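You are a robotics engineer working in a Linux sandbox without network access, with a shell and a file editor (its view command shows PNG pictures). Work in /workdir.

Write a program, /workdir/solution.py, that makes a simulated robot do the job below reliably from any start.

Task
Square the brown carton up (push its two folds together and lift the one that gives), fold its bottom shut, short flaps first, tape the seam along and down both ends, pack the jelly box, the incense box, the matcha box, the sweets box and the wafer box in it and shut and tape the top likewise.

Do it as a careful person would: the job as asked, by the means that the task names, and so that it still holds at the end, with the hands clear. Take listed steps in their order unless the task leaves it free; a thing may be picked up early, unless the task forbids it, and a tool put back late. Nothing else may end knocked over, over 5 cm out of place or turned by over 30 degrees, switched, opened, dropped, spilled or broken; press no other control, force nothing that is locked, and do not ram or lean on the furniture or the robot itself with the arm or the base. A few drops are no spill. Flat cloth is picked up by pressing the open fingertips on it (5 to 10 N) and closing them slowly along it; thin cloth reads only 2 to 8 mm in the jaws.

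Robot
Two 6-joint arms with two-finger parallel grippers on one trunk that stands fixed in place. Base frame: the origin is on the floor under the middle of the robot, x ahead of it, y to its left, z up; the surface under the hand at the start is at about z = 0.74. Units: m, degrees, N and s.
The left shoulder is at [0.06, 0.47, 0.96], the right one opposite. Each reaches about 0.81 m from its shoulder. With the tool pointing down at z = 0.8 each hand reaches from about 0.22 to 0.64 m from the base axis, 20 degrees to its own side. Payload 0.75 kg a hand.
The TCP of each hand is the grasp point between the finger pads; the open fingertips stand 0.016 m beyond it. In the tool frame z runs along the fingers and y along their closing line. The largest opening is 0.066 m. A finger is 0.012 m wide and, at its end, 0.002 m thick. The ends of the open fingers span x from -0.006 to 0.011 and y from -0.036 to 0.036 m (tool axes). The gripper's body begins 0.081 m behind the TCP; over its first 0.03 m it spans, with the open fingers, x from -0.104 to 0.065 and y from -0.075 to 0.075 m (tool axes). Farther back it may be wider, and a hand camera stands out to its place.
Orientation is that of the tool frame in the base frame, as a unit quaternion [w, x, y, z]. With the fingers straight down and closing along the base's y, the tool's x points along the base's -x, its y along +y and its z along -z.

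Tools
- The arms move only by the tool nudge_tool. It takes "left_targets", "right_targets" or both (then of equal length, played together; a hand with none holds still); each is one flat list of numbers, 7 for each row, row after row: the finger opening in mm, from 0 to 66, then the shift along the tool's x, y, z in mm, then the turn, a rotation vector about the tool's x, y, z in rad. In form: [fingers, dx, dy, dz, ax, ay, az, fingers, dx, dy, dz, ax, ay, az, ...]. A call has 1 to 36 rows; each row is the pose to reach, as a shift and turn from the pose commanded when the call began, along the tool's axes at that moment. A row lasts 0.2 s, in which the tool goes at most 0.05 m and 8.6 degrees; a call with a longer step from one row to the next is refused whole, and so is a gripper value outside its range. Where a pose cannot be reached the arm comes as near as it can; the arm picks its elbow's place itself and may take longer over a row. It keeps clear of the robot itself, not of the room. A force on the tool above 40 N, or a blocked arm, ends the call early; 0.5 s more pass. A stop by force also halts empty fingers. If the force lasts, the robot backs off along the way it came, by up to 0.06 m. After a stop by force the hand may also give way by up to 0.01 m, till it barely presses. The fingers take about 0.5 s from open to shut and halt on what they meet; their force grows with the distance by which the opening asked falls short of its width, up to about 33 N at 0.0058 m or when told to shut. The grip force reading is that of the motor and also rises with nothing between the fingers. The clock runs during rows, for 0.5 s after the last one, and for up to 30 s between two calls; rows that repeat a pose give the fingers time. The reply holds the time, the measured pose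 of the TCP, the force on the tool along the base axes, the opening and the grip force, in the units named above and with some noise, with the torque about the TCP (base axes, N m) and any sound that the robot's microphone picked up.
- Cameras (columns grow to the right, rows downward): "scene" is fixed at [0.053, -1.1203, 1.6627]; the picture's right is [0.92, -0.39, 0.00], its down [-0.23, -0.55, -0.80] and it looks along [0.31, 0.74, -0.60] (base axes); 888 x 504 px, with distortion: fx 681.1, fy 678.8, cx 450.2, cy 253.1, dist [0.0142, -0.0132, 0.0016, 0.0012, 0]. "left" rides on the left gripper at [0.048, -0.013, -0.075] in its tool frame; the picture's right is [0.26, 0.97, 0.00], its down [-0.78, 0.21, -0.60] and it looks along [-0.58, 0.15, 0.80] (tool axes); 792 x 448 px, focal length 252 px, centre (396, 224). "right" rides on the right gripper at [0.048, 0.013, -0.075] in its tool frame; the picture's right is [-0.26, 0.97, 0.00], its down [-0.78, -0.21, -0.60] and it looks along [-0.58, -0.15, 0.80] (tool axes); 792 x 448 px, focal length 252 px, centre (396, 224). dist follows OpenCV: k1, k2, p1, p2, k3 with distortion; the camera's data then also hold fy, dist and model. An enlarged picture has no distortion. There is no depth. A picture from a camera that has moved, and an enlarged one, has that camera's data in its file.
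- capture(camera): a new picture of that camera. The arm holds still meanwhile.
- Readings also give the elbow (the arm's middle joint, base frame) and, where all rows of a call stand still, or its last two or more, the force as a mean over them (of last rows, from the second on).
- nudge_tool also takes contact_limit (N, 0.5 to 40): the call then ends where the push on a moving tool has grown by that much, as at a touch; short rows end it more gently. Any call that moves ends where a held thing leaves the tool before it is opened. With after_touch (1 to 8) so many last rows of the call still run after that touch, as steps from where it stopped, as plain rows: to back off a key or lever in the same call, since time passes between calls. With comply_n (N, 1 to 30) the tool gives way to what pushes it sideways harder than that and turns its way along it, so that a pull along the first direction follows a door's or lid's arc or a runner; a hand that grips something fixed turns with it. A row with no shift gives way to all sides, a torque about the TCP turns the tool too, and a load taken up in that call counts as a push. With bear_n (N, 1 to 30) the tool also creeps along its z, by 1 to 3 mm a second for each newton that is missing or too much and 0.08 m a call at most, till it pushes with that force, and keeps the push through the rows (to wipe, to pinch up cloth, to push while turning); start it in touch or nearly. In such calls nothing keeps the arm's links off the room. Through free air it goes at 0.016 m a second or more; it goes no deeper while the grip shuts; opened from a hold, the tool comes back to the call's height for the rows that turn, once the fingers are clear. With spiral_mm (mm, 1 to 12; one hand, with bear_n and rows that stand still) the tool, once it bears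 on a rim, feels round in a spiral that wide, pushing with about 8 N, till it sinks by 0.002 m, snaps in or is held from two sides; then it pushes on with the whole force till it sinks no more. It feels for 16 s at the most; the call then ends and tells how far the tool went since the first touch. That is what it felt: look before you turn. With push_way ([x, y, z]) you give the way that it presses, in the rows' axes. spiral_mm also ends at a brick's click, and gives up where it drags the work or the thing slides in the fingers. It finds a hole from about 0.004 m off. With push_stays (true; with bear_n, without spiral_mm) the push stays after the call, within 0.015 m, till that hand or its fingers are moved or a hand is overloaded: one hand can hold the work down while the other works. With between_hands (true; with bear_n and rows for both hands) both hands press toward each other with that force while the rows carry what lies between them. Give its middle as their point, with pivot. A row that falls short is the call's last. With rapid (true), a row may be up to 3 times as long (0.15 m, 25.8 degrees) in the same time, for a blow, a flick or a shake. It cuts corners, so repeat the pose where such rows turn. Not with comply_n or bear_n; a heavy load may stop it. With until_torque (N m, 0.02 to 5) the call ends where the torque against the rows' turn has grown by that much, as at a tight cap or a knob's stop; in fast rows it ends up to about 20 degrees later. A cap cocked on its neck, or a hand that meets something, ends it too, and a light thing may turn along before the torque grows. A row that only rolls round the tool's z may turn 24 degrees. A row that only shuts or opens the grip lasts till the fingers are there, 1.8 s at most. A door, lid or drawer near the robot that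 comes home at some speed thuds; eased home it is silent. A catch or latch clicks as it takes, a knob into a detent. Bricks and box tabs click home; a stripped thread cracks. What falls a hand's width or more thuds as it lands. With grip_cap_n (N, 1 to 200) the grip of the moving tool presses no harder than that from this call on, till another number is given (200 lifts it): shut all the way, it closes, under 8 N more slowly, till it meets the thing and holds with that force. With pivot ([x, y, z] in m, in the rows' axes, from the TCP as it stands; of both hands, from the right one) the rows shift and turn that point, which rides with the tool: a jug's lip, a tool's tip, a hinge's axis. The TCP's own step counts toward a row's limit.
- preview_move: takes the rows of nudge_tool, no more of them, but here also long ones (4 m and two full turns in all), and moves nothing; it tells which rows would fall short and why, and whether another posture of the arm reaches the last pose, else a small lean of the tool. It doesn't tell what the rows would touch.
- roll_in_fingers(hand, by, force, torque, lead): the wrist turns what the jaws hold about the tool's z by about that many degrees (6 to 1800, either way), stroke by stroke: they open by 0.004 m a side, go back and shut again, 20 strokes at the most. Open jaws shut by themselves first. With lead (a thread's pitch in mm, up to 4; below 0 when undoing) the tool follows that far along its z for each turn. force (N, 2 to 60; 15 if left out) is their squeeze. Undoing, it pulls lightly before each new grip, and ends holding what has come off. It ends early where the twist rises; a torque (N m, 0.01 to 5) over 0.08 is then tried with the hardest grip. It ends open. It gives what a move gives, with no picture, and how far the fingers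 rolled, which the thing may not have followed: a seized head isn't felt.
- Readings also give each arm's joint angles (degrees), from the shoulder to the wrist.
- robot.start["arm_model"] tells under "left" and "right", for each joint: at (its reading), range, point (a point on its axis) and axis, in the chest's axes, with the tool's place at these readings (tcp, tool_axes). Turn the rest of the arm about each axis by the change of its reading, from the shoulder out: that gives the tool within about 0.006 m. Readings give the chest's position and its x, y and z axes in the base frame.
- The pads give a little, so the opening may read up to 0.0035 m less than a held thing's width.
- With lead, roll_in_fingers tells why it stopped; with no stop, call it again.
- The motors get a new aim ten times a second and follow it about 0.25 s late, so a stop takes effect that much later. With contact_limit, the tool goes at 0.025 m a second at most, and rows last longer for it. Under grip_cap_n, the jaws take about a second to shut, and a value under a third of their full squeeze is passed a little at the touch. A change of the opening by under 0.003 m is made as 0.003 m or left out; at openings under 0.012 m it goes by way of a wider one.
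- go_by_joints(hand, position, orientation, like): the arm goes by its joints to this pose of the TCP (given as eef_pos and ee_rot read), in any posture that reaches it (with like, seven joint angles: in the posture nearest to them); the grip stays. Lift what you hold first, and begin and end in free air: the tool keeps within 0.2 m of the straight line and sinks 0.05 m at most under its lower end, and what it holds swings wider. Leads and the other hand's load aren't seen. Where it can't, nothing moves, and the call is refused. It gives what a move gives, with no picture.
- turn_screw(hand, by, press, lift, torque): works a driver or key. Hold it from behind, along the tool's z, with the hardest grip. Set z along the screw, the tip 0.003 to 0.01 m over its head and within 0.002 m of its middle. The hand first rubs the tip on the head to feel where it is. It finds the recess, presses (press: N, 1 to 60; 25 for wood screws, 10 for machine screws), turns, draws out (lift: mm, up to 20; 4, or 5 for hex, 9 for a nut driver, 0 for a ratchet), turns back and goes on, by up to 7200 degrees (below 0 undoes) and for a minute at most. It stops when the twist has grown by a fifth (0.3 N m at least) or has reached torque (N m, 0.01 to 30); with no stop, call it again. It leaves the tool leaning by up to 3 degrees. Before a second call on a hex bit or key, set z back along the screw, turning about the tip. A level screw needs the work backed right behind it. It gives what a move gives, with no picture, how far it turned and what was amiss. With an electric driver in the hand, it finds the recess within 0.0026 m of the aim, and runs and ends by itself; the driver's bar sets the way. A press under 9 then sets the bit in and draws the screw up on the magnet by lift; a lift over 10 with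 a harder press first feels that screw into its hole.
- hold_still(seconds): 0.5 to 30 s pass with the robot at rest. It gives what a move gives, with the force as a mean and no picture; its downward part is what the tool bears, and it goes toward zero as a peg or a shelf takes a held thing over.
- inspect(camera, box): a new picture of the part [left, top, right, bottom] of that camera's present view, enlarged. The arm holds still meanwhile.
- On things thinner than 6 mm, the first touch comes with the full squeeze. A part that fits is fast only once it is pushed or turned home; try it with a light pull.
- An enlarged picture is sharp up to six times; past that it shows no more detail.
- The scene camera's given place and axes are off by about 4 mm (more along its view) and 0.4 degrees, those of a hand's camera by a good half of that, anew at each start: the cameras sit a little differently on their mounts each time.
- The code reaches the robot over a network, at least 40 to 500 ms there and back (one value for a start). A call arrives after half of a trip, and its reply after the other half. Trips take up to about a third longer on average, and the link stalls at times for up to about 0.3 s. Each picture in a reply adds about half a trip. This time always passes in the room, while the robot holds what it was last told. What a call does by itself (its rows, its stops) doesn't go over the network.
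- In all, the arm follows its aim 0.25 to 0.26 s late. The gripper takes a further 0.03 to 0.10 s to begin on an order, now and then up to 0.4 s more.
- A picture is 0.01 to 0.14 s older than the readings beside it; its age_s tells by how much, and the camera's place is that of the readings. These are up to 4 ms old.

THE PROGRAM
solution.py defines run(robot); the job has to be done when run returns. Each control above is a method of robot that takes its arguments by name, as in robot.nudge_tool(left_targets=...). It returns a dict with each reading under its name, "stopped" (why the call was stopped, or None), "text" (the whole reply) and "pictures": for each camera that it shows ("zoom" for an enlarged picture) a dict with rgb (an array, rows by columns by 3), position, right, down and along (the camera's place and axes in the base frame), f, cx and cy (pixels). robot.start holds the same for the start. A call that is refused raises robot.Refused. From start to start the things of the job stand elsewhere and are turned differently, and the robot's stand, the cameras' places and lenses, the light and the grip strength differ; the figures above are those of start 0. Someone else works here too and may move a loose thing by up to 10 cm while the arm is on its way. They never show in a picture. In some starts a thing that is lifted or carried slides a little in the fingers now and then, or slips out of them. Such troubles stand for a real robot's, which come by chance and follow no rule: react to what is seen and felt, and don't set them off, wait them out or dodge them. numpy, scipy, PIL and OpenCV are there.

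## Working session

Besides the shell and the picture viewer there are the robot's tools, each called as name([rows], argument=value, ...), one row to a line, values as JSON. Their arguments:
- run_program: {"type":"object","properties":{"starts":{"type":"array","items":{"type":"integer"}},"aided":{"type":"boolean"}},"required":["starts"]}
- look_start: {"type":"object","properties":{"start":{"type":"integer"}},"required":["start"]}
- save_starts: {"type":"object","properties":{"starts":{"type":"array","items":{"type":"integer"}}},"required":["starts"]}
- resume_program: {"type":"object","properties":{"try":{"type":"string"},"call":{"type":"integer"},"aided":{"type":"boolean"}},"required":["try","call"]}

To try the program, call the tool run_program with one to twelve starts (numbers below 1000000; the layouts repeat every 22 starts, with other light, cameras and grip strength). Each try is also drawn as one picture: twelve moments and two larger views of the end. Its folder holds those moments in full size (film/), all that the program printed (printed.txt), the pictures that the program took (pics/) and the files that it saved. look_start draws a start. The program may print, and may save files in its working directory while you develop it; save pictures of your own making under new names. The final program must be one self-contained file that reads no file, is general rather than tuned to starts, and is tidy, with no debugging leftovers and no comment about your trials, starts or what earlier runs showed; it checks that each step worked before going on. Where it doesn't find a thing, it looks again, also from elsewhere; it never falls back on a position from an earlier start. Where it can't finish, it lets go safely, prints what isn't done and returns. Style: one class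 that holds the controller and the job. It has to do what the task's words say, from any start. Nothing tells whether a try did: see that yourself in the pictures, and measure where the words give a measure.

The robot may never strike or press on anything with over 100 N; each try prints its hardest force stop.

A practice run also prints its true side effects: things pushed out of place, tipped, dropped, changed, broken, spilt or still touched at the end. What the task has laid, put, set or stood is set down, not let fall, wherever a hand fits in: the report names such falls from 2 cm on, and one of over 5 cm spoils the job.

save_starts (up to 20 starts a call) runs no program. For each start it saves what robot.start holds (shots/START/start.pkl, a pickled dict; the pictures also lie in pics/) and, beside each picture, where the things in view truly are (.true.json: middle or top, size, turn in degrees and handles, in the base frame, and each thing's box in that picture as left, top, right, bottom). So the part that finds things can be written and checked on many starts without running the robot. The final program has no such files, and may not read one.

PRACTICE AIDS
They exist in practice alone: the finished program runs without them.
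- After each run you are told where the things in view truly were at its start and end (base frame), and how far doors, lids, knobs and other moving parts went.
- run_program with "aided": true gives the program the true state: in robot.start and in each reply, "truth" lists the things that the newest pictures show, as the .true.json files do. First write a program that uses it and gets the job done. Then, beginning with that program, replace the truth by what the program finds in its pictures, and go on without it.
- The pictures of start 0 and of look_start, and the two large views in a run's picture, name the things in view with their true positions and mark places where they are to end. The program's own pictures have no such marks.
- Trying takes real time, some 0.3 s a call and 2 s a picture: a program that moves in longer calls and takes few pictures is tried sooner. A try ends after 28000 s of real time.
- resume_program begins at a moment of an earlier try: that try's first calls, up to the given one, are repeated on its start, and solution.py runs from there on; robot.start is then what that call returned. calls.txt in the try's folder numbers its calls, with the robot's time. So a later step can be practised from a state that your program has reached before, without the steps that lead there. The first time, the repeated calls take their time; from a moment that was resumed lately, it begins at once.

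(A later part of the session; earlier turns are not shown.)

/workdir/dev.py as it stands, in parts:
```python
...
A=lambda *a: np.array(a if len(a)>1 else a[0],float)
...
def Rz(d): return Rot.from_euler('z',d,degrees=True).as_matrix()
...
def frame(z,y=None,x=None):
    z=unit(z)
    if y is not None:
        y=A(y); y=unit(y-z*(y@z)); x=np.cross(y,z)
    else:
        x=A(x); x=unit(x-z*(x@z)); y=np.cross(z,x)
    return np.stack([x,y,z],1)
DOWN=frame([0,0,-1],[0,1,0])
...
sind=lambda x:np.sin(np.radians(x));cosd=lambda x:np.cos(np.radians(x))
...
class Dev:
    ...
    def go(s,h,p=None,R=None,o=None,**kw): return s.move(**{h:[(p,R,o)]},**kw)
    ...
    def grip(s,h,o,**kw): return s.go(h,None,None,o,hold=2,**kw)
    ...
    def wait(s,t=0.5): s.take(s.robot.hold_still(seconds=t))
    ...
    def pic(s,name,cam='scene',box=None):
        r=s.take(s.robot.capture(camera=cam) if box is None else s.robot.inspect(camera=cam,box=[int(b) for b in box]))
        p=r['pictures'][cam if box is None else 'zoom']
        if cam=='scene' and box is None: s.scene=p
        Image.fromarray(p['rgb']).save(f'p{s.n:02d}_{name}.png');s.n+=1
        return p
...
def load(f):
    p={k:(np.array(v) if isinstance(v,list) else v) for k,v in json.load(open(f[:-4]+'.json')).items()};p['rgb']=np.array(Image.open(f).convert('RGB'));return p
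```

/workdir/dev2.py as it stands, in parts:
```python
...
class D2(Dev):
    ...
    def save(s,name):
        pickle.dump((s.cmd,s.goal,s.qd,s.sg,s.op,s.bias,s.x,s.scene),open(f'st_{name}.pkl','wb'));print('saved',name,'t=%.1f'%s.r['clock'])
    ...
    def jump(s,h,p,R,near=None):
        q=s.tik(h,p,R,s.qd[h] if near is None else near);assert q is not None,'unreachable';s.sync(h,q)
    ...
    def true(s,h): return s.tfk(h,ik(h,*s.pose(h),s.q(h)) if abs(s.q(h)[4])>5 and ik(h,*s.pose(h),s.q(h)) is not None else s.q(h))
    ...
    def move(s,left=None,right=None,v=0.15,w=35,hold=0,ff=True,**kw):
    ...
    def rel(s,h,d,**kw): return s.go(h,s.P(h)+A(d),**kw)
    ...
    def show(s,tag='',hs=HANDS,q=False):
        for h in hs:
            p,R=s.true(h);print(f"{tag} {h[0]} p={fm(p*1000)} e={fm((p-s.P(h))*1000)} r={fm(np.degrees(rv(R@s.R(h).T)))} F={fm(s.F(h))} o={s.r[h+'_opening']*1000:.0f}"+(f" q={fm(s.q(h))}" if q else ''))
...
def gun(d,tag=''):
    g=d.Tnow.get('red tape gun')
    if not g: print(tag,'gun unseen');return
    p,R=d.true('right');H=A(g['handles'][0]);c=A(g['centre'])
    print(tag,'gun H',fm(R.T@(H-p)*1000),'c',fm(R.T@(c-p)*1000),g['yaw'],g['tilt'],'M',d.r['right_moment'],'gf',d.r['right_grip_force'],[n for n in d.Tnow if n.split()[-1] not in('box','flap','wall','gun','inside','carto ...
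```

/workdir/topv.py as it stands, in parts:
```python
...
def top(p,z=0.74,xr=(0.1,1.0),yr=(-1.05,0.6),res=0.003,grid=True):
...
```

```bash
cd /workdir; cat dev2.py; cat solution.py; cat vw; cat mont.py
```

```text
from dev import *
import pickle
CAL={8:{'left':([-0.2,-0.4,-0.1,0.4,-1.3,-0.1],[-0.1,0.5,0.2],[-6,0,-1]),'right':([0.6,0.2,-0.3,-3.3,0.4,-0.6],[-0.4,0,0.6],[1.6,3.7,1.5])}}
def grav(h,q):
    p,R,e,w=fk(h,q,True);r=lambda x:(x-SH[h])@Rz(SG[h]*q[0])[:,0]
    c=w+R@A(-0.01,0,0.08)
    return 9.81*(0.8*r(e)/2+0.8*(r(e)+r(w))/2+0.9*r(c))
class D2(Dev):
    def __init__(s,robot,layout=8,state=None):
        super().__init__(robot)
        s.cal=CAL.get(layout,{h:([0]*6,[0]*3,[0]*3) for h in HANDS})
        s.goal={};s.qd={};s.sg={};s.bias={h:np.zeros(6) for h in HANDS};s.x={}
        if state:
            st=pickle.load(open(state if state.startswith('/') else __import__('glob').glob(f'/workdir/runs/{state.split(":")[0]}_*/st_{state.split(":")[1]}.pkl')[0],'rb'))
            s.cmd,s.goal,s.qd,s.sg,s.op,s.bias,s.x,s.scene=st;return
        for h in HANDS:
            s.qd[h]=s.q(h);s.sg[h]=np.zeros(6);s.sync(h)
    def save(s,name):
        pickle.dump((s.cmd,s.goal,s.qd,s.sg,s.op,s.bias,s.x,s.scene),open(f'st_{name}.pkl','wb'));print('saved',name,'t=%.1f'%s.r['clock'])
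    def ff(s,h,q,sg):
        g=grav(h,q);return q+A(0,-0.15-0.15*g,-0.42,0,0,0)+sg*A(0.15,0.45+0.05*g,0.42,0.12,0.22,0.2)+s.bias[h]
    def sync(s,h,q=None):
        q=s.q(h) if q is None else q
        s.sg[h]=np.sign(q-s.q(h));s.bias[h]*=0;qc=s.ff(h,q,s.sg[h]);s.joints(h,*fk(h,qc),like=qc);s.qd[h]=q;s.goal[h]=s.tfk(h,q)
    def jump(s,h,p,R,near=None):
        q=s.tik(h,p,R,s.qd[h] if near is None else near);assert q is not None,'unreachable';s.sync(h,q)
    def tfk(s,h,q):
        o,b,t=s.cal[h];p,R=fk(h,q+o);B=Rot.from_rotvec(np.radians(b)).as_matrix()
        return SH[h]+B@(p-SH[h])+A(t)/1000,B@R
    def tik(s,h,p,R,near=None):
        o,b,t=s.cal[h];B=Rot.from_rotvec(np.radians(b)).as_matrix()
        q=ik(h,SH[h]+B.T@(A(p)-A(t)/1000-SH[h]),B.T@R,near)
        return None if q is None else q-o
    def true(s,h): return s.tfk(h,ik(h,*s.pose(h),s.q(h)) if abs(s.q(h)[4])>5 and ik(h,*s.pose(h),s.q(h)) is not None else s.q(h))
    def P(s,h): return s.goal[h][0]
    def R(s,h): return s.goal[h][1]
    def move(s,left=None,right=None,v=0.15,w=35,hold=0,ff=True,**kw):
        ways={}
        for h,way in (('left',left),('right',right)):
            if way is None: continue
            p0,R0=s.goal[h];o=s.op[h];ways[h]=[]
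            for x in way:
                p1=p0 if x[0] is None else A(x[0]);R1=R0 if len(x)<2 or x[1] is None else x[1]
                if len(x)>2 and x[2] is not None: o=x[2]
                ways[h].append((p0,R0,p1,R1,o,max(1,np.linalg.norm(p1-p0)/(v*0.2),np.degrees(np.linalg.norm(rv(R0.T@R1)))/(w*0.2))));p0,R0=p1,R1
        N=[int(np.ceil(max(ways[h][k][5] for h in ways)-1e-6)) for k in range(len(next(iter(ways.values()))))]
        seq={h:[] for h in ways}
        for h in ways:
            q=s.qd[h];sg=s.sg[h]
            for (p0,R0,p1,R1,o,_),n in zip(ways[h],N):
                d=rv(R0.T@R1)
                for k in range(1,n+1):
                    g=(p0+(p1-p0)*k/n,R0@Rot.from_rotvec(d*k/n).as_matrix());q1=s.tik(h,*g,q)
                    assert q1 is not None and np.abs(q1-q).max()<75,f'unreachable {h} {g[0]} {q} {q1} {ik_all(h,*g)}'
                    if ff: sg=np.clip(sg+(q1-q)/0.15,-1,1)
                    q=q1;seq[h].append((*fk(h,s.ff(h,q,sg)),o,g,q,sg))
            seq[h]+=[seq[h][-1]]*hold
        return s.play(seq,**kw)
    def play(s,seq,**kw):
        out={h:[] for h in seq};prev={h:s.cmd[h] for h in seq}
        for k in range(len(next(iter(seq.values())))):
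            n=int(max(max(np.linalg.norm(seq[h][k][0]-prev[h][0])/0.049,np.degrees(np.linalg.norm(rv(prev[h][1].T@seq[h][k][1])))/8.4) for h in seq))+1
            for h in seq:
                p0,R0=prev[h];p1,R1=seq[h][k][:2];d=rv(R0.T@R1)
                out[h]+=[(p0+(p1-p0)*j/n,R0@Rot.from_rotvec(d*j/n).as_matrix(),*seq[h][k][2:]) for j in range(1,n+1)];prev[h]=(p1,R1)
        for k in range(0,len(next(iter(out.values()))),36):
            args={}
            for h in out:
                p0,R0=s.cmd[h];fl=[]
                for p,R,o,*_ in out[h][k:k+36]: fl+=[float(o),*map(float,R0.T@(p-p0)*1000),*map(float,rv(R0.T@R))]
                args[h+'_targets']=fl
            r=s.take(s.robot.nudge_tool(**args,**kw))
            for h in out:
                p,R,s.op[h],s.goal[h],s.qd[h],s.sg[h]=out[h][k:k+36][-1];s.cmd[h]=(p,R)
                if r['stopped']: s.cmd[h]=s.pose(h);s.goal[h]=s.true(h);s.qd[h]=s.q(h)
            if r['stopped']: return False
        return True
    def rel(s,h,d,**kw): return s.go(h,s.P(h)+A(d),**kw)
    def both(s,dl,dr,**kw): return s.move(left=[(s.P('left')+A(dl),)],right=[(s.P('right')+A(dr),)],**kw)
    def fix(s,*hs):
        seq={}
        for h in hs:
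            q=ik(h,*s.pose(h),s.q(h));e=s.qd[h]-q;m=np.abs(e)>A(.08,.1,.1,.3,.2,.4)
            same=m&(np.sign(e)==np.sign(s.sg[h]));s.bias[h]=s.bias[h]+same*e
            sg=np.where(m,np.sign(e),s.sg[h]);seq[h]=[(*fk(h,s.ff(h,s.qd[h],sg)),s.op[h],s.goal[h],s.qd[h],sg)]*2
        s.play(seq)
    def show(s,tag='',hs=HANDS,q=False):
        for h in hs:
            p,R=s.true(h);print(f"{tag} {h[0]} p={fm(p*1000)} e={fm((p-s.P(h))*1000)} r={fm(np.degrees(rv(R@s.R(h).T)))} F={fm(s.F(h))} o={s.r[h+'_opening']*1000:.0f}"+(f" q={fm(s.q(h))}" if q else ''))
def tipz(R,o=66):
    "depth of the lowest fingertip point below the TCP"
    return max(-(R@A(x,y*(o/2000+0.003),0.016))[2] for x in(-.006,.008) for y in(-1,1))
ROLLER=A(0.235,-0.034,0)
def gunR(s,beta):
    x=-s*cosd(beta)-Z*sind(beta);y=-s*sind(beta)+Z*cosd(beta);return np.stack([x,y,np.cross(x,y)],1)
def gun(d,tag=''):
    g=d.Tnow.get('red tape gun')
    if not g: print(tag,'gun unseen');return
    p,R=d.true('right');H=A(g['handles'][0]);c=A(g['centre'])
    print(tag,'gun H',fm(R.T@(H-p)*1000),'c',fm(R.T@(c-p)*1000),g['yaw'],g['tilt'],'M',d.r['right_moment'],'gf',d.r['right_grip_force'],[n for n in d.Tnow if n.split()[-1] not in('box','flap','wall','gun','inside','carton')])
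import sys;sys.path.insert(0,'/workdir')
from dev2 import *
def run(robot):
    d=D2(robot)
    c=A(0.426,-0.128,0.74);u=Rz(-98)@A(1,0,0);v=np.cross(Z,u)
    G=Rz(5);H=A(0.3962,-0.5576,0.769);gp=A(0.045,0,-0.002);GR=DOWN
    d.go('left',[0.3,0.3,1.05])
    d.move(right=[(H+G@gp+0.12*Z,G@GR),(H+G@gp,)],hold=1);d.show('at',['right']);gun(d)
    d.grip('right',0);d.wait(1);d.show('grip',['right']);gun(d)
    d.rel('right',0.1*Z,v=0.06);d.wait(1);d.show('lift',['right']);gun(d);d.pic('lift','right');d.save('lift')
    def T(p,beta):
        R=gunR(-u,beta);return (p+R@(gp-ROLLER),R@GR)
    p0=c+0.22*u+Z*(0.0125+0.012)
    p,R=T(p0+0.1*Z,45);print(d.tik('right',p,R));d.rel('right',0.15*Z)
    d.jump('right',p,R);d.show('up',['right'],1);gun(d);d.pic('up','right');d.save('up')
    d.move(right=[T(p0+0.03*Z,45)])
    for z in (0.015,0.005,-0.005,-0.015):
        d.move(right=[T(p0+z*Z,45)],v=0.03);d.show(z,['right']);gun(d)
    d.zoom('press',p0,0.12);d.save('press')
    for k in (0.02,0.05,0.1,0.15):
        d.move(right=[T(p0-0.015*Z-u*k,45)],v=0.04);d.show(k,['right']);gun(d);d.carton()
    d.zoom('drag',p0-0.08*u,0.15);d.pic('drag','right');d.save('drag')
    d.move(right=[T(p0+0.03*Z-u*0.17,45)],v=0.04);d.show('off',['right']);gun(d);d.carton()
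    d.zoom('off',p0-0.08*u,0.15)
#!/usr/bin/env python3
# vw [cols] [w] [pattern]: montage of the last run's saved pictures -> v/a.png
import sys,glob,os
from mont import mont
r=os.environ.get('R')
r=glob.glob(f'/workdir/runs/{r}_*')[0] if r else sorted(glob.glob('/workdir/runs/*'),key=lambda x:int(os.path.basename(x).split('_')[0]))[-1]
pats=sys.argv[3:] or ['p[0-9]*.png']
f=[x for p in pats for x in sorted(glob.glob(r+'/'+p))]
mont(f,'/workdir/v/a.png',int(sys.argv[1]),int(sys.argv[2]));print(r,len(f))
import sys
from PIL import Image, ImageDraw
def mont(files,out,cols=3,w=640,crop=None,labels=None):
    ims=[Image.open(f).convert('RGB') for f in files]
    if crop: ims=[i.crop(crop) for i in ims]
    h=int(w*ims[0].height/ims[0].width)
    rows=(len(ims)+cols-1)//cols
    M=Image.new('RGB',(cols*w,rows*h))
    for k,i in enumerate(ims):
        i=i.resize((w,h),Image.LANCZOS)
        ImageDraw.Draw(i).text((4,4),labels[k] if labels else files[k][-28:],fill=(0,255,0))
        M.paste(i,((k%cols)*w,(k//cols)*h))
    M.save(out)
if __name__=='__main__':
    mont(sys.argv[4:],sys.argv[1],int(sys.argv[2]),int(sys.argv[3]))
```

View /workdir/start0/pics/000_scene.png

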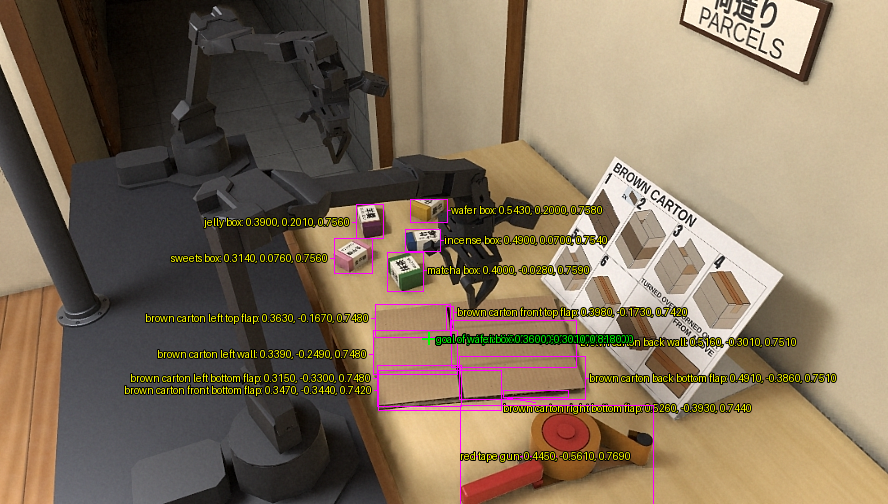

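```bash
cd /workdir; ls runs; ls runs/012_start8; cat shots/8/*scene*.true.json 2>/dev/null | head -c 5000; ls shots/8 shots/8/*
```

```text
003_start2
004_start14
005_start14
006_start8
007_start8
008_start8
009_start8
010_start8
011_start8
012_start8
calls.txt
film
film.png
p00_lift.png
p01_up.png
p02_press.png
p03_drag.png
p04_drag.png
p05_off.png
pics
printed.txt
solution.py
st_drag.pkl
st_lift.pkl
st_press.pkl
st_up.pkl
shots/8/start.pkl

shots/8:
pics
start.pkl

shots/8/pics:
000_left.json
000_left.png
000_left.true.json
000_right.json
000_right.png
000_right.true.json
000_scene.json
000_scene.png
000_scene.true.json
```

```bash
cd /workdir; python3 -c "
import json
for t in json.load(open('shots/8/pics/000_scene.true.json')): print(t)
" | cut -c1-420; cat runs/012_start8/printed.txt | cut -c1-220; ls pics v
```

```text
time_s
things
at r p=442,-554,769 e=1,-0,2 r=-0,-0,0 F=3,-1,4 o=66
 gun H 47,0,-1 c -47,17,-0 5.0 0 M [0.04, 0.31, 0.0] gf 0.0 []
grip r p=442,-554,768 e=1,-0,1 r=-0,-0,0 F=-0,-1,6 o=22
 gun H 47,-2,-1 c -46,16,-1 5.0 0 M [0.01, -0.09, -0.02] gf 29.3 []
lift r p=439,-554,861 e=-2,-0,-6 r=0,1,0 F=-0,1,-12 o=22
 gun H 37,-2,-17 c -47,16,26 5.0 28 M [-0.19, -0.04, -0.02] gf 28.9 []
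saved lift t=16.0
[  57.9678    7.8733  130.9548 -104.2218   74.7245  -82.9827]
up r p=414,-237,1007 e=1,-0,-16 r=-1,2,-0 F=6,9,-10 o=22 q=58,10,131,-104,74,-82
 gun H 24,1,-25 c -49,18,34 -51.0 114 M [0.2, -0.02, -0.35] gf 29.6 []
saved up t=21.6
0.015 r p=412,-238,933 e=-1,-1,-4 r=1,1,-0 F=-5,-6,2 o=22
 gun H 24,1,-25 c -47,19,33 -49.0 116 M [0.36, 0.54, -0.01] gf 28.7 []
0.005 r p=412,-237,925 e=-0,0,-3 r=1,1,-0 F=-4,-8,4 o=22
 gun H 25,1,-25 c -48,18,34 -49.0 116 M [0.38, 0.55, 0.03] gf 29.7 []
-0.005 r p=412,-237,915 e=-1,-0,-3 r=1,1,-0 F=-5,-8,3 o=22
 gun H 25,1,-25 c -48,18,34 -49.0 116 M [0.35, 0.54, 0.01] gf 28.9 []
-0.015 r p=413,-236,906 e=-0,0,-2 r=1,1,-0 F=-4,-7,3 o=22
 gun H 25,1,-25 c -48,18,34 -49.0 116 M [0.23, 0.51, 0.08] gf 28.5 []
saved press t=28.0
0.02 r p=416,-218,905 e=1,-1,-3 r=1,0,-1 F=-3,-7,2 o=22
 gun H 25,1,-25 c -47,18,34 -49.0 116 M [0.11, -0.29, -0.07] gf 29.7 []
 C [0.426, -0.129, 0.746] -98.0 2 bw=178 lw=2 rw=2
0.05 r p=420,-189,905 e=0,-1,-3 r=1,0,-0 F=-5,-10,2 o=22
 gun H 25,1,-25 c -47,18,33 -49.0 116 M [0.07, -0.28, -0.05] gf 28.8 []
 C [0.426, -0.129, 0.746] -98.0 2 bw=178 lw=2
0.1 r p=427,-138,906 e=0,-0,-2 r=0,0,-0 F=-4,-12,3 o=22
 gun H 25,1,-25 c -47,19,34 -49.0 116 M [0.03, -0.29, -0.11] gf 29.1 []
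 C [0.426, -0.128, 0.742] -98.0 0 bw=178 lw=2
0.15 r p=434,-90,905 e=0,-2,-3 r=0,0,-0 F=-4,-12,3 o=22
 gun H 26,2,-24 c -47,19,34 -49.0 116 M [-0.05, -0.3, -0.09] gf 29.1 []
 C [0.426, -0.128, 0.742] -98.0 0 bw=178 lw=2
saved drag t=35.7
off r p=436,-70,939 e=-1,-1,-14 r=0,1,-0 F=-0,-2,-12 o=22
 gun H 25,1,-25 c -47,18,35 -50.0 115 M [0.24, -0.12, -0.15] gf 29.0 []
 C [0.426, -0.128, 0.742] -98.0 0 bw=178 lw=2
pics:

v:
a.png
b.png
```

View /workdir/runs/012_start8/film.png

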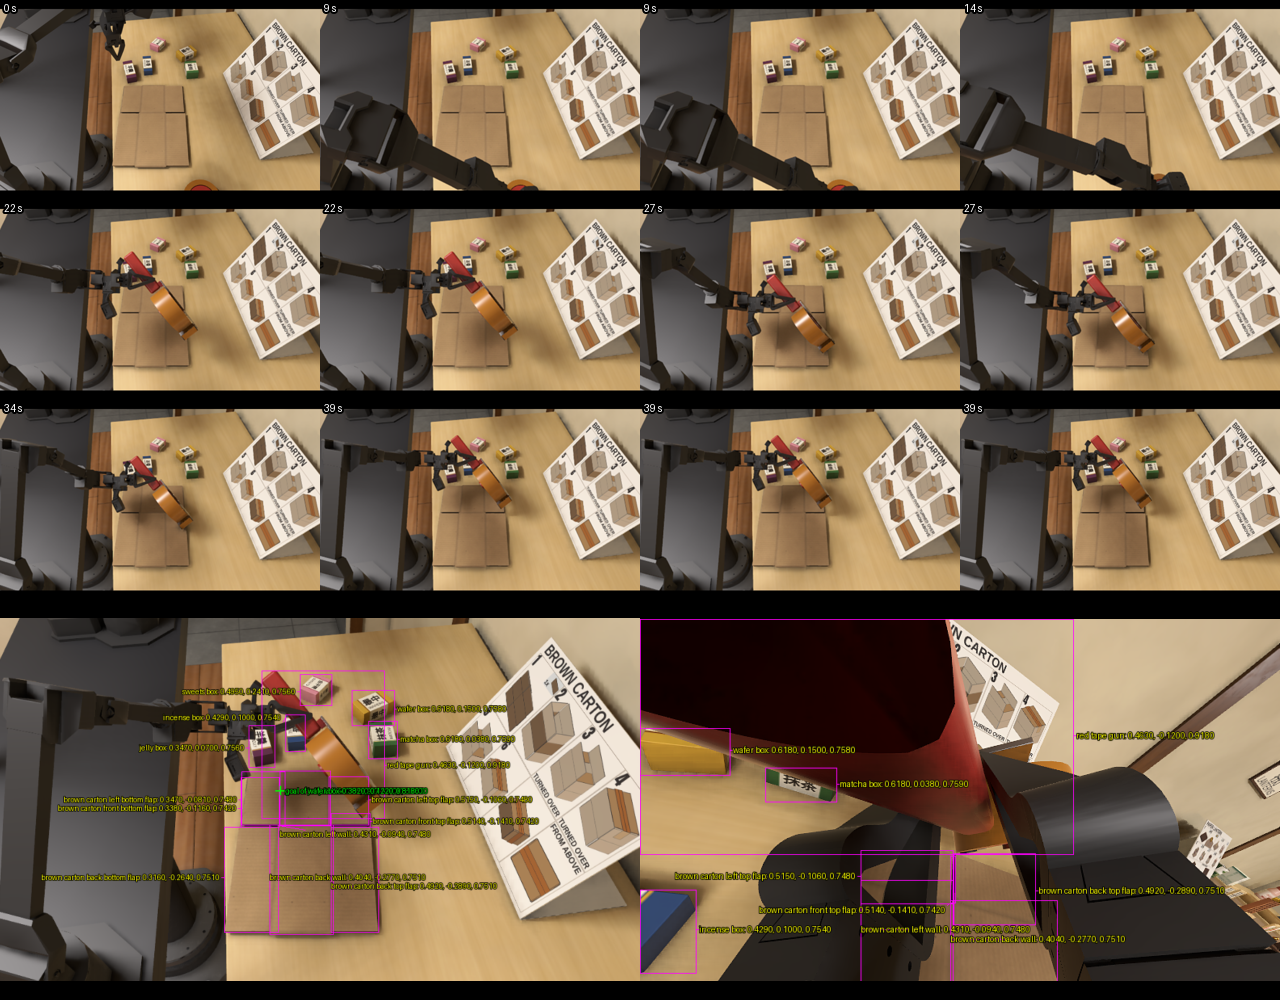

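```bash
cd /workdir; ls runs/003_start2 runs/004_start14 runs/005_start14 runs/006_start8 runs/007_start8 | head -120; python3 -c "
import json
for t in json.load(open('shots/8/pics/000_scene.true.json'))['things']: print(t)
" | cut -c1-330
```

```text
runs/003_start2:
calls.txt
card.png
card1.png
card2.png
carton.png
film
film.png
pics
printed.txt
solution.py

runs/004_start14:
calls.txt
film
film.png
p00_r.png
p01_gun.png
p02_g.png
p03_g.png
p04_g.png
p05_g.png
p06_g.png
pics
printed.txt
solution.py

runs/005_start14:
P.pkl
calls.txt
film
film.png
p00_nose.png
p01_g.png
p02_z.png
p03_g.png
p04_z.png
p05_g.png
p06_z.png
p07_g.png
p08_z.png
p09_g.png
p10_z.png
pics
printed.txt
solution.py

runs/006_start8:
calls.txt
film
film.png
p00_touch.png
p01_push.png
p02_arc.png
p03_arc.png
p04_arc.png
p05_end.png
pics
printed.txt
solution.py

runs/007_start8:
calls.txt
film
film.png
p00_push.png
p01_push.png
p02_arc.png
p03_arc.png
p04_arc.png
p05_end.png
pics
printed.txt
solution.py
{'name': 'brown carton', 'centre': [0.426, -0.128, 0.742], 'size': [0.22, 0.101, 0.004], 'yaw': -98.0, 'tilt': 0, 'foot_top_z': [0.74, 0.743]}
{'name': 'jelly box', 'centre': [0.347, 0.07, 0.756], 'size': [0.11, 0.042, 0.032], 'yaw': -83.0, 'tilt': 0, 'foot_top_z': [0.74, 0.772], 'box': [340, 142, 381, 207]}
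{'name': 'brown carton inside', 'top': [0.382, -0.122, 0.818], 'size': [0.208, 0.138], 'yaw': -98.0}
{'name': 'incense box', 'centre': [0.429, 0.1, 0.754], 'size': [0.1, 0.038, 0.028], 'yaw': -92.0, 'tilt': 0, 'foot_top_z': [0.74, 0.768], 'box': [396, 130, 423, 185]}
{'name': 'matcha box', 'centre': [0.618, 0.038, 0.759], 'size': [0.075, 0.05, 0.038], 'yaw': 87.0, 'tilt': 0, 'foot_top_z': [0.74, 0.778], 'box': [511, 143, 551, 195]}
{'name': 'sweets box', 'centre': [0.495, 0.241, 0.756], 'size': [0.07, 0.048, 0.032], 'yaw': -131.0, 'tilt': 0, 'foot_top_z': [0.74, 0.772], 'box': [416, 78, 460, 121]}
{'name': 'wafer box', 'centre': [0.618, 0.15, 0.758], 'size': [0.085, 0.05, 0.036], 'yaw': 24.0, 'tilt': 0, 'foot_top_z': [0.74, 0.776], 'box': [488, 100, 547, 149]}
{'name': 'brown carton left bottom flap', 'centre': [0.347, -0.081, 0.748], 'handles': [[0.314, -0.101, 0.749]], 'moves': 'turns', 'axis': [-0.14, -0.99, 0.03], 'pivot': [0.385, -0.087, 0.748], 'now': 0.0, 'shut_open': [90.0, 0.0], 'box': [335, 213, 395, 287]}
{'name': 'brown carton front bottom flap', 'centre': [0.338, -0.116, 0.742], 'handles': [[0.314, -0.076, 0.742]], 'moves': 'turns', 'axis': [0.14, 0.99, 0.0], 'pivot': [0.376, -0.121, 0.742], 'now': 0.0, 'shut_open': [90.0, 0.0], 'box': [334, 215, 387, 290]}
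{'name': 'brown carton left wall', 'centre': [0.431, -0.094, 0.748], 'moves': 'turns', 'axis': [-0.99, 0.14, 0.0], 'pivot': [0.42, -0.168, 0.749], 'now': 2.0, 'shut_open': [90.0, 0.0], 'box': [388, 212, 458, 288]}
{'name': 'brown carton back bottom flap', 'centre': [0.316, -0.264, 0.751], 'handles': [[0.282, -0.295, 0.751]], 'moves': 'turns', 'axis': [-0.14, -0.99, 0.0], 'pivot': [0.354, -0.27, 0.751], 'now': 0.0, 'shut_open': [90.0, 0.0], 'box': [311, 290, 386, 436]}
{'name': 'brown carton back wall', 'centre': [0.404, -0.277, 0.751], 'moves': 'turns', 'axis': [-0.99, 0.14, 0.0], 'pivot': [0.389, -0.386, 0.749], 'now': 178.0, 'shut_open': [90.0, 0.0], 'box': [374, 287, 462, 439]}
{'name': 'brown carton right bottom flap', 'centre': [0.315, -0.299, 0.744], 'handles': [[0.289, -0.271, 0.744]], 'moves': 'turns', 'axis': [0.14, 0.99, -0.03], 'pivot': [0.353, -0.305, 0.744], 'now': -0.0, 'shut_open': [90.0, 0.0], 'box': [315, 436, 374, 437]}
{'name': 'brown carton left top flap', 'centre': [0.515, -0.106, 0.748], 'handles': [[0.544, -0.11, 0.748]], 'moves': 'turns', 'axis': [0.14, 0.99, -0.03], 'pivot': [0.477, -0.1, 0.748], 'now': 0.0, 'shut_open': [90.0, 0.0], 'box': [456, 212, 511, 287]}
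{'name': 'brown carton front top flap', 'centre': [0.514, -0.141, 0.742], 'handles': [[0.543, -0.145, 0.742]], 'moves': 'turns', 'axis': [-0.14, -0.99, 0.0], 'pivot': [0.476, -0.136, 0.742], 'now': 0.0, 'shut_open': [90.0, 0.0], 'box': [459, 214, 513, 290]}
{'name': 'brown carton right wall', 'centre': [0.399, -0.312, 0.744], 'moves': 'turns', 'axis': [-0.99, 0.14, 0.0], 'pivot': [0.41, -0.237, 0.743], 'now': 2.0, 'shut_open': [90.0, 0.0], 'box': [378, 439, 458, 440]}
```

```bash
cd /workdir; python3 mont.py v/a.png 3 640 runs/005_start14/p0[0-9]*.png runs/004_start14/p0[2-3]*.png
```

```text
(no output)
```

View /workdir/v/a.png

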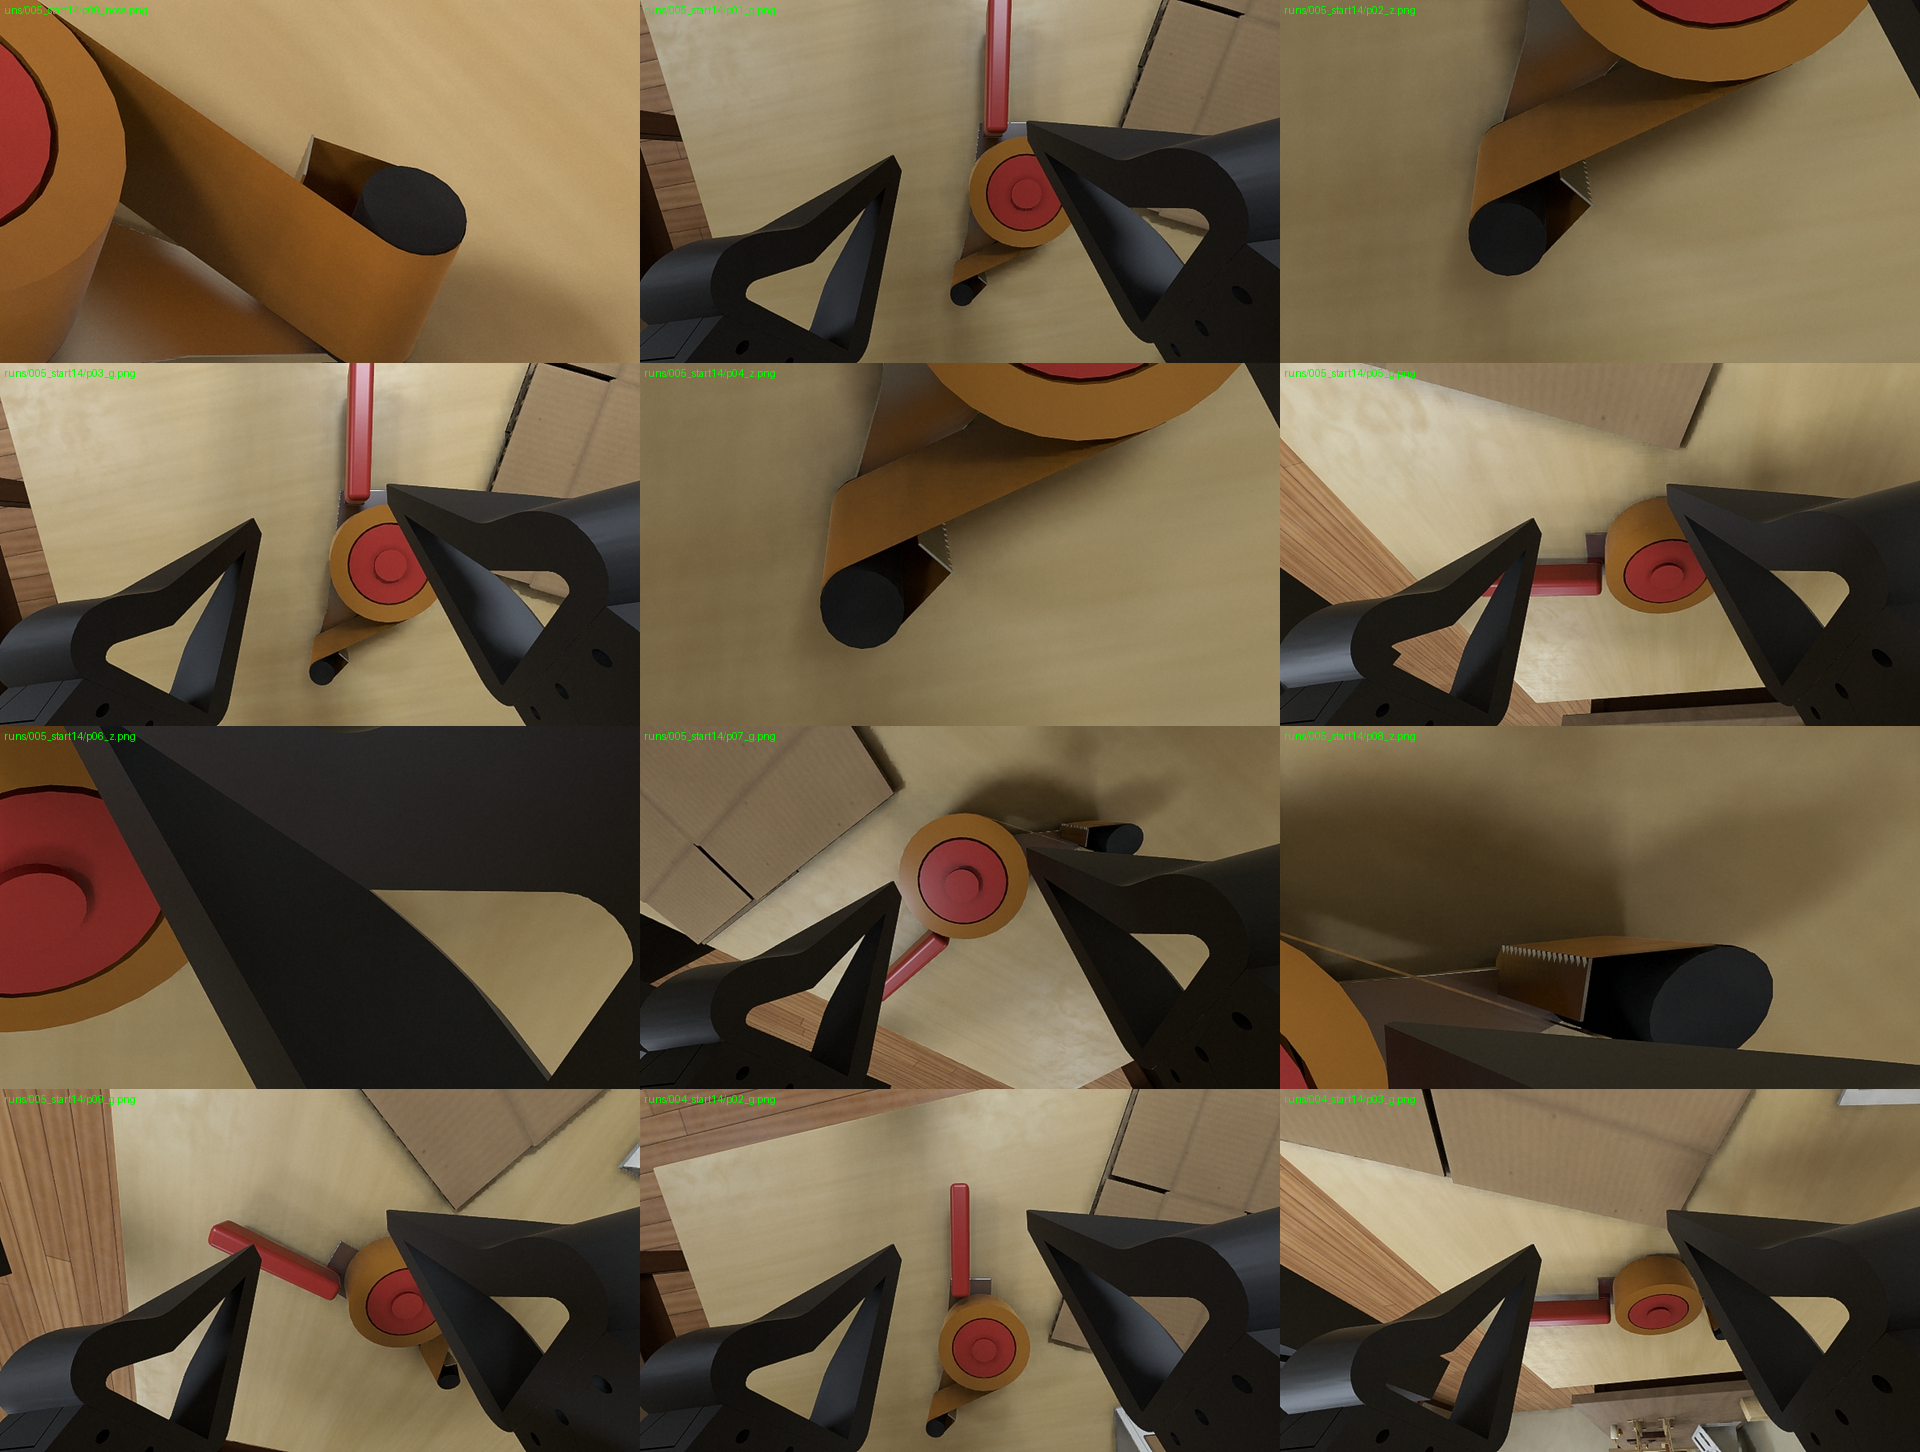

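View /workdir/runs/003_start2/card.png

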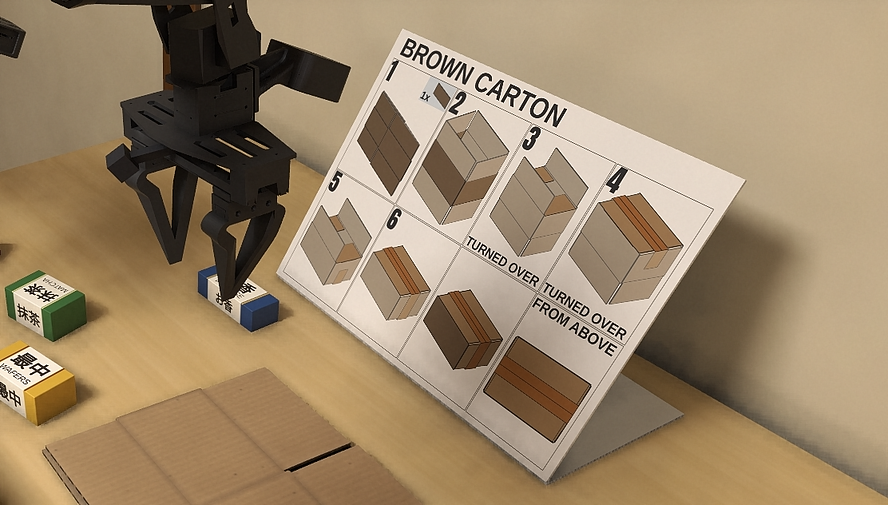

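```bash
cd /workdir; cat topv.py; python3 - <<'E'
import json
for s in range(22):
    T={}
    for c in('scene','left','right'):
        for t in json.load(open(f'shots/{s}/pics/000_{c}.true.json'))['things']: T[t['name']]=t
    f=lambda n:(f"{T[n]['centre'][0]*100:.0f},{T[n]['centre'][1]*100:.0f},{T[n].get('yaw',0):.0f}" if n in T else '-')
    print(s,'C',f('brown carton'),'G',f('red tape gun'),'|',' '.join(f(n+' box') for n in('jelly','incense','matcha','sweets','wafer')),[n for n in T if 'carton' not in n and 'box' not in n and 'gun' not in n])
E
```

```text
import pickle,numpy as np,cv2
def project(p,X):
    d=np.asarray(X,float)-p['position']
    x=d@p['right'];y=d@p['down'];z=np.maximum(d@p['along'],1e-6)
    x=x/z;y=y/z
    if 'dist' in p:
        k1,k2,p1,p2,k3=p['dist'];r2=np.minimum(x*x+y*y,1.5)
        s=1+k1*r2+k2*r2**2+k3*r2**3
        x,y=x*s+2*p1*x*y+p2*(r2+2*x*x),y*s+p1*(r2+2*y*y)+2*p2*x*y
    return np.stack([p['f']*x+p['cx'],p.get('fy',p['f'])*y+p['cy']],-1)
def top(p,z=0.74,xr=(0.1,1.0),yr=(-1.05,0.6),res=0.003,grid=True):
    xs=np.arange(xr[1],xr[0],-res);ys=np.arange(yr[1],yr[0],-res)
    X,Y=np.meshgrid(xs,ys,indexing='ij')
    uv=project(p,np.stack([X,Y,np.full_like(X,z)],-1)).astype(np.float32)
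    im=cv2.remap(p['rgb'],uv[...,0],uv[...,1],cv2.INTER_LINEAR)
    if grid:
        for x in np.arange(0,1.1,0.1):
            for y in np.arange(-1.1,0.7,0.1):
                cv2.circle(im,(int((yr[1]-y)/res),int((xr[1]-x)/res)),3 if abs(y)<1e-6 or abs(x-.5)<1e-6 else 1,(0,0,255),-1)
    return im
0 C 37,-26,-17 G 44,-56,0 | 39,20,-97 49,7,-10 40,-3,94 31,8,-152 54,20,-148 []
1 C - G - | 30,5,-133 42,-6,-78 61,-10,85 29,-7,-9 51,4,106 []
2 C 41,-37,-95 G - | 28,-3,-134 59,-16,-89 40,-6,103 38,9,37 32,-17,-79 []
3 C 41,-32,-57 G 42,-71,6 | 26,-5,106 41,-11,37 38,0,-155 63,-26,159 54,-3,-55 []
4 C 40,-30,-76 G - | 38,-3,-133 36,12,8 64,-7,-66 50,-4,-56 60,13,1 []
5 C 50,-15,-90 G - | 42,22,-93 67,16,-92 34,8,6 55,24,-140 52,4,-94 []
6 C - G - | 34,7,-107 57,14,-24 51,3,-97 46,16,145 62,25,-85 []
7 C 45,-27,-87 G - | 26,-4,-90 35,-3,-35 60,-6,-1 43,13,114 56,11,0 []
8 C 43,-13,-98 G - | 35,7,-83 43,10,-92 62,4,87 50,24,-131 62,15,24 []
9 C 46,-25,-61 G - | 48,13,-37 44,-2,25 62,-15,122 34,10,9 63,11,-67 []
10 C 50,-15,-97 G - | 38,13,178 54,4,-116 68,13,-73 65,25,43 55,13,178 []
11 C 43,-26,-119 G - | 45,6,-69 58,-9,100 45,-6,149 30,9,-114 28,-2,15 []
12 C 46,-19,-92 G - | 42,19,-50 37,2,-76 46,4,-43 55,-3,-88 56,19,15 []
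13 C 45,-16,-80 G - | 34,11,77 51,12,34 62,-5,-27 47,24,141 68,13,-119 []
14 C 42,-18,-26 G - | 44,27,109 45,11,65 54,0,89 34,6,96 63,10,-97 []
15 C 50,-25,-110 G 62,-57,-7 | 36,7,101 45,3,68 56,21,2 53,7,-98 57,-6,12 []
16 C - G - | 35,12,69 32,-9,41 63,8,175 41,-3,86 50,19,53 []
17 C - G - | 37,12,-16 35,-4,-117 56,-2,17 60,11,-162 46,-5,-106 []
18 C 39,-24,-85 G - | 33,2,118 43,4,82 53,-4,0 49,17,-58 61,-17,-11 []
19 C - G 51,-50,5 | 31,2,-176 45,24,-75 37,10,-84 47,6,-29 61,6,171 []
20 C 46,-22,-79 G - | 52,10,-107 29,-8,-147 57,24,-94 43,2,81 37,12,175 []
21 C 44,-22,-60 G - | 39,5,77 49,3,-37 40,21,65 60,14,-47 59,-8,105 ['leaflet']
```

```bash
cd /workdir; python3 - <<'E'
from topv import *
from PIL import Image,ImageDraw
ims=[]
for s in range(22):
    st=pickle.load(open(f'shots/{s}/start.pkl','rb'))
    im=Image.fromarray(top(st['pictures']['scene'],xr=(0.15,0.85),yr=(-0.9,0.4),res=0.0033));ImageDraw.Draw(im).text((4,4),str(s),fill=(0,255,0));ims.append(im)
w,h=ims[0].size
M=Image.new('RGB',(w*4,h*6))
for k,i in enumerate(ims): M.paste(i,((k%4)*w,(k//4)*h))
M.save('v/a.png');print(M.size)
E
```

```text
(1576, 1278)
```

View /workdir/v/a.png

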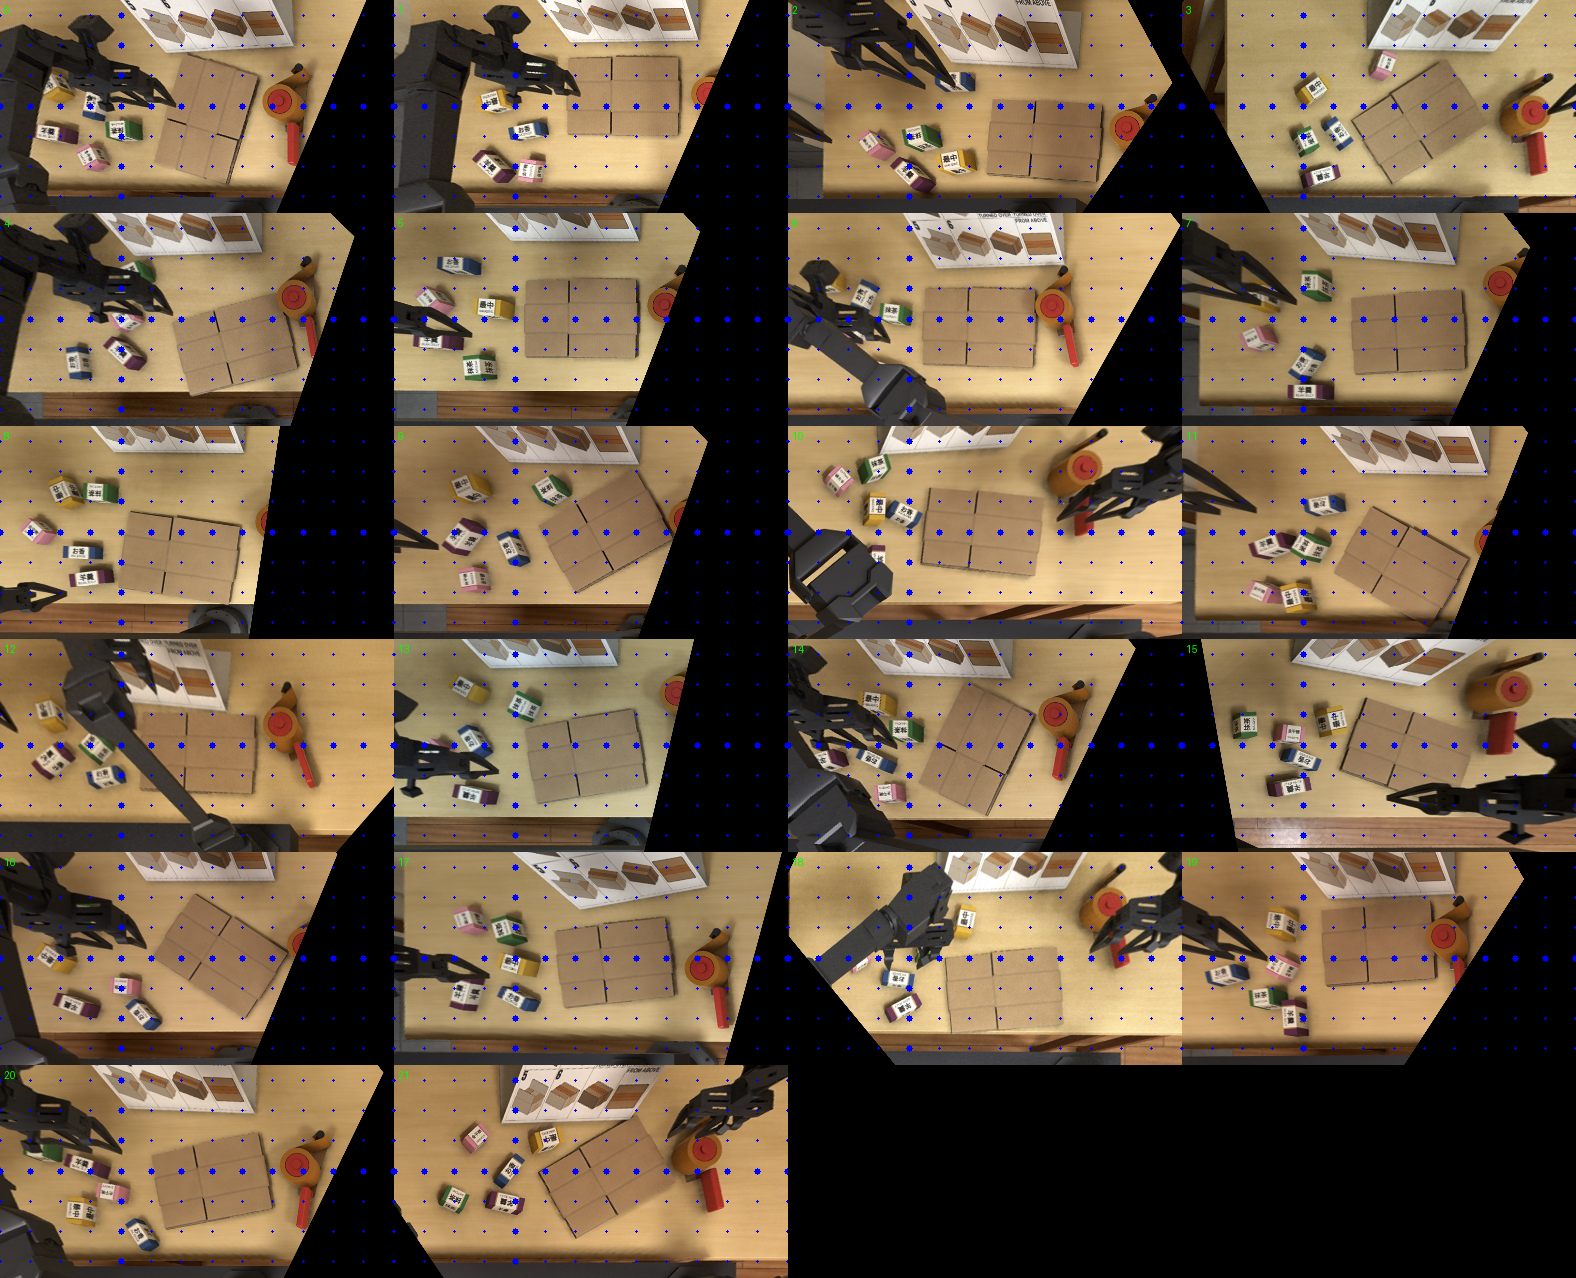

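```bash
cd /workdir
cat > solution.py <<'E'
import sys;sys.path.insert(0,'/workdir')
from dev2 import *
def gpose(d):
    g=d.T['red tape gun'];return A(g['handles'][0]),Rz(g['yaw'])
def GR(th,up=False): return frame([cosd(th),0,-sind(th)],[0,-1 if up else 1,0])
def run(robot):
    d=D2(robot)
    d.go('left',[0.3,0.3,1.05])
    d.go('right',[0.42,-0.55,0.92],DOWN)
    for name,th,up,gp in(('inl',28,False,A(0.003,0,-0.002)),('deep',90,False,A(0.055,0,-0.008)),('up',44,True,A(0.035,0,-0.004))):
        H,G=gpose(d);R=G@GR(th,up);p=H+G@gp
        d.jump('right',p+0.13*Z,R);d.move(right=[(p+0.04*Z,),(p,)],hold=1,v=0.1);d.show(name,['right'],1)
        d.grip('right',0);d.wait(1);gun(d,'grip');d.pic(name,'right')
        d.rel('right',0.08*Z,v=0.06);gun(d,'lift');d.wait(5);gun(d,'5s');d.show('lift',['right']);d.pic(name,'right');d.save(name)
        d.go('right',p+0.004*Z,v=0.05);d.grip('right',66);d.rel('right',0.12*Z)
E
```

```text
(no output)
```

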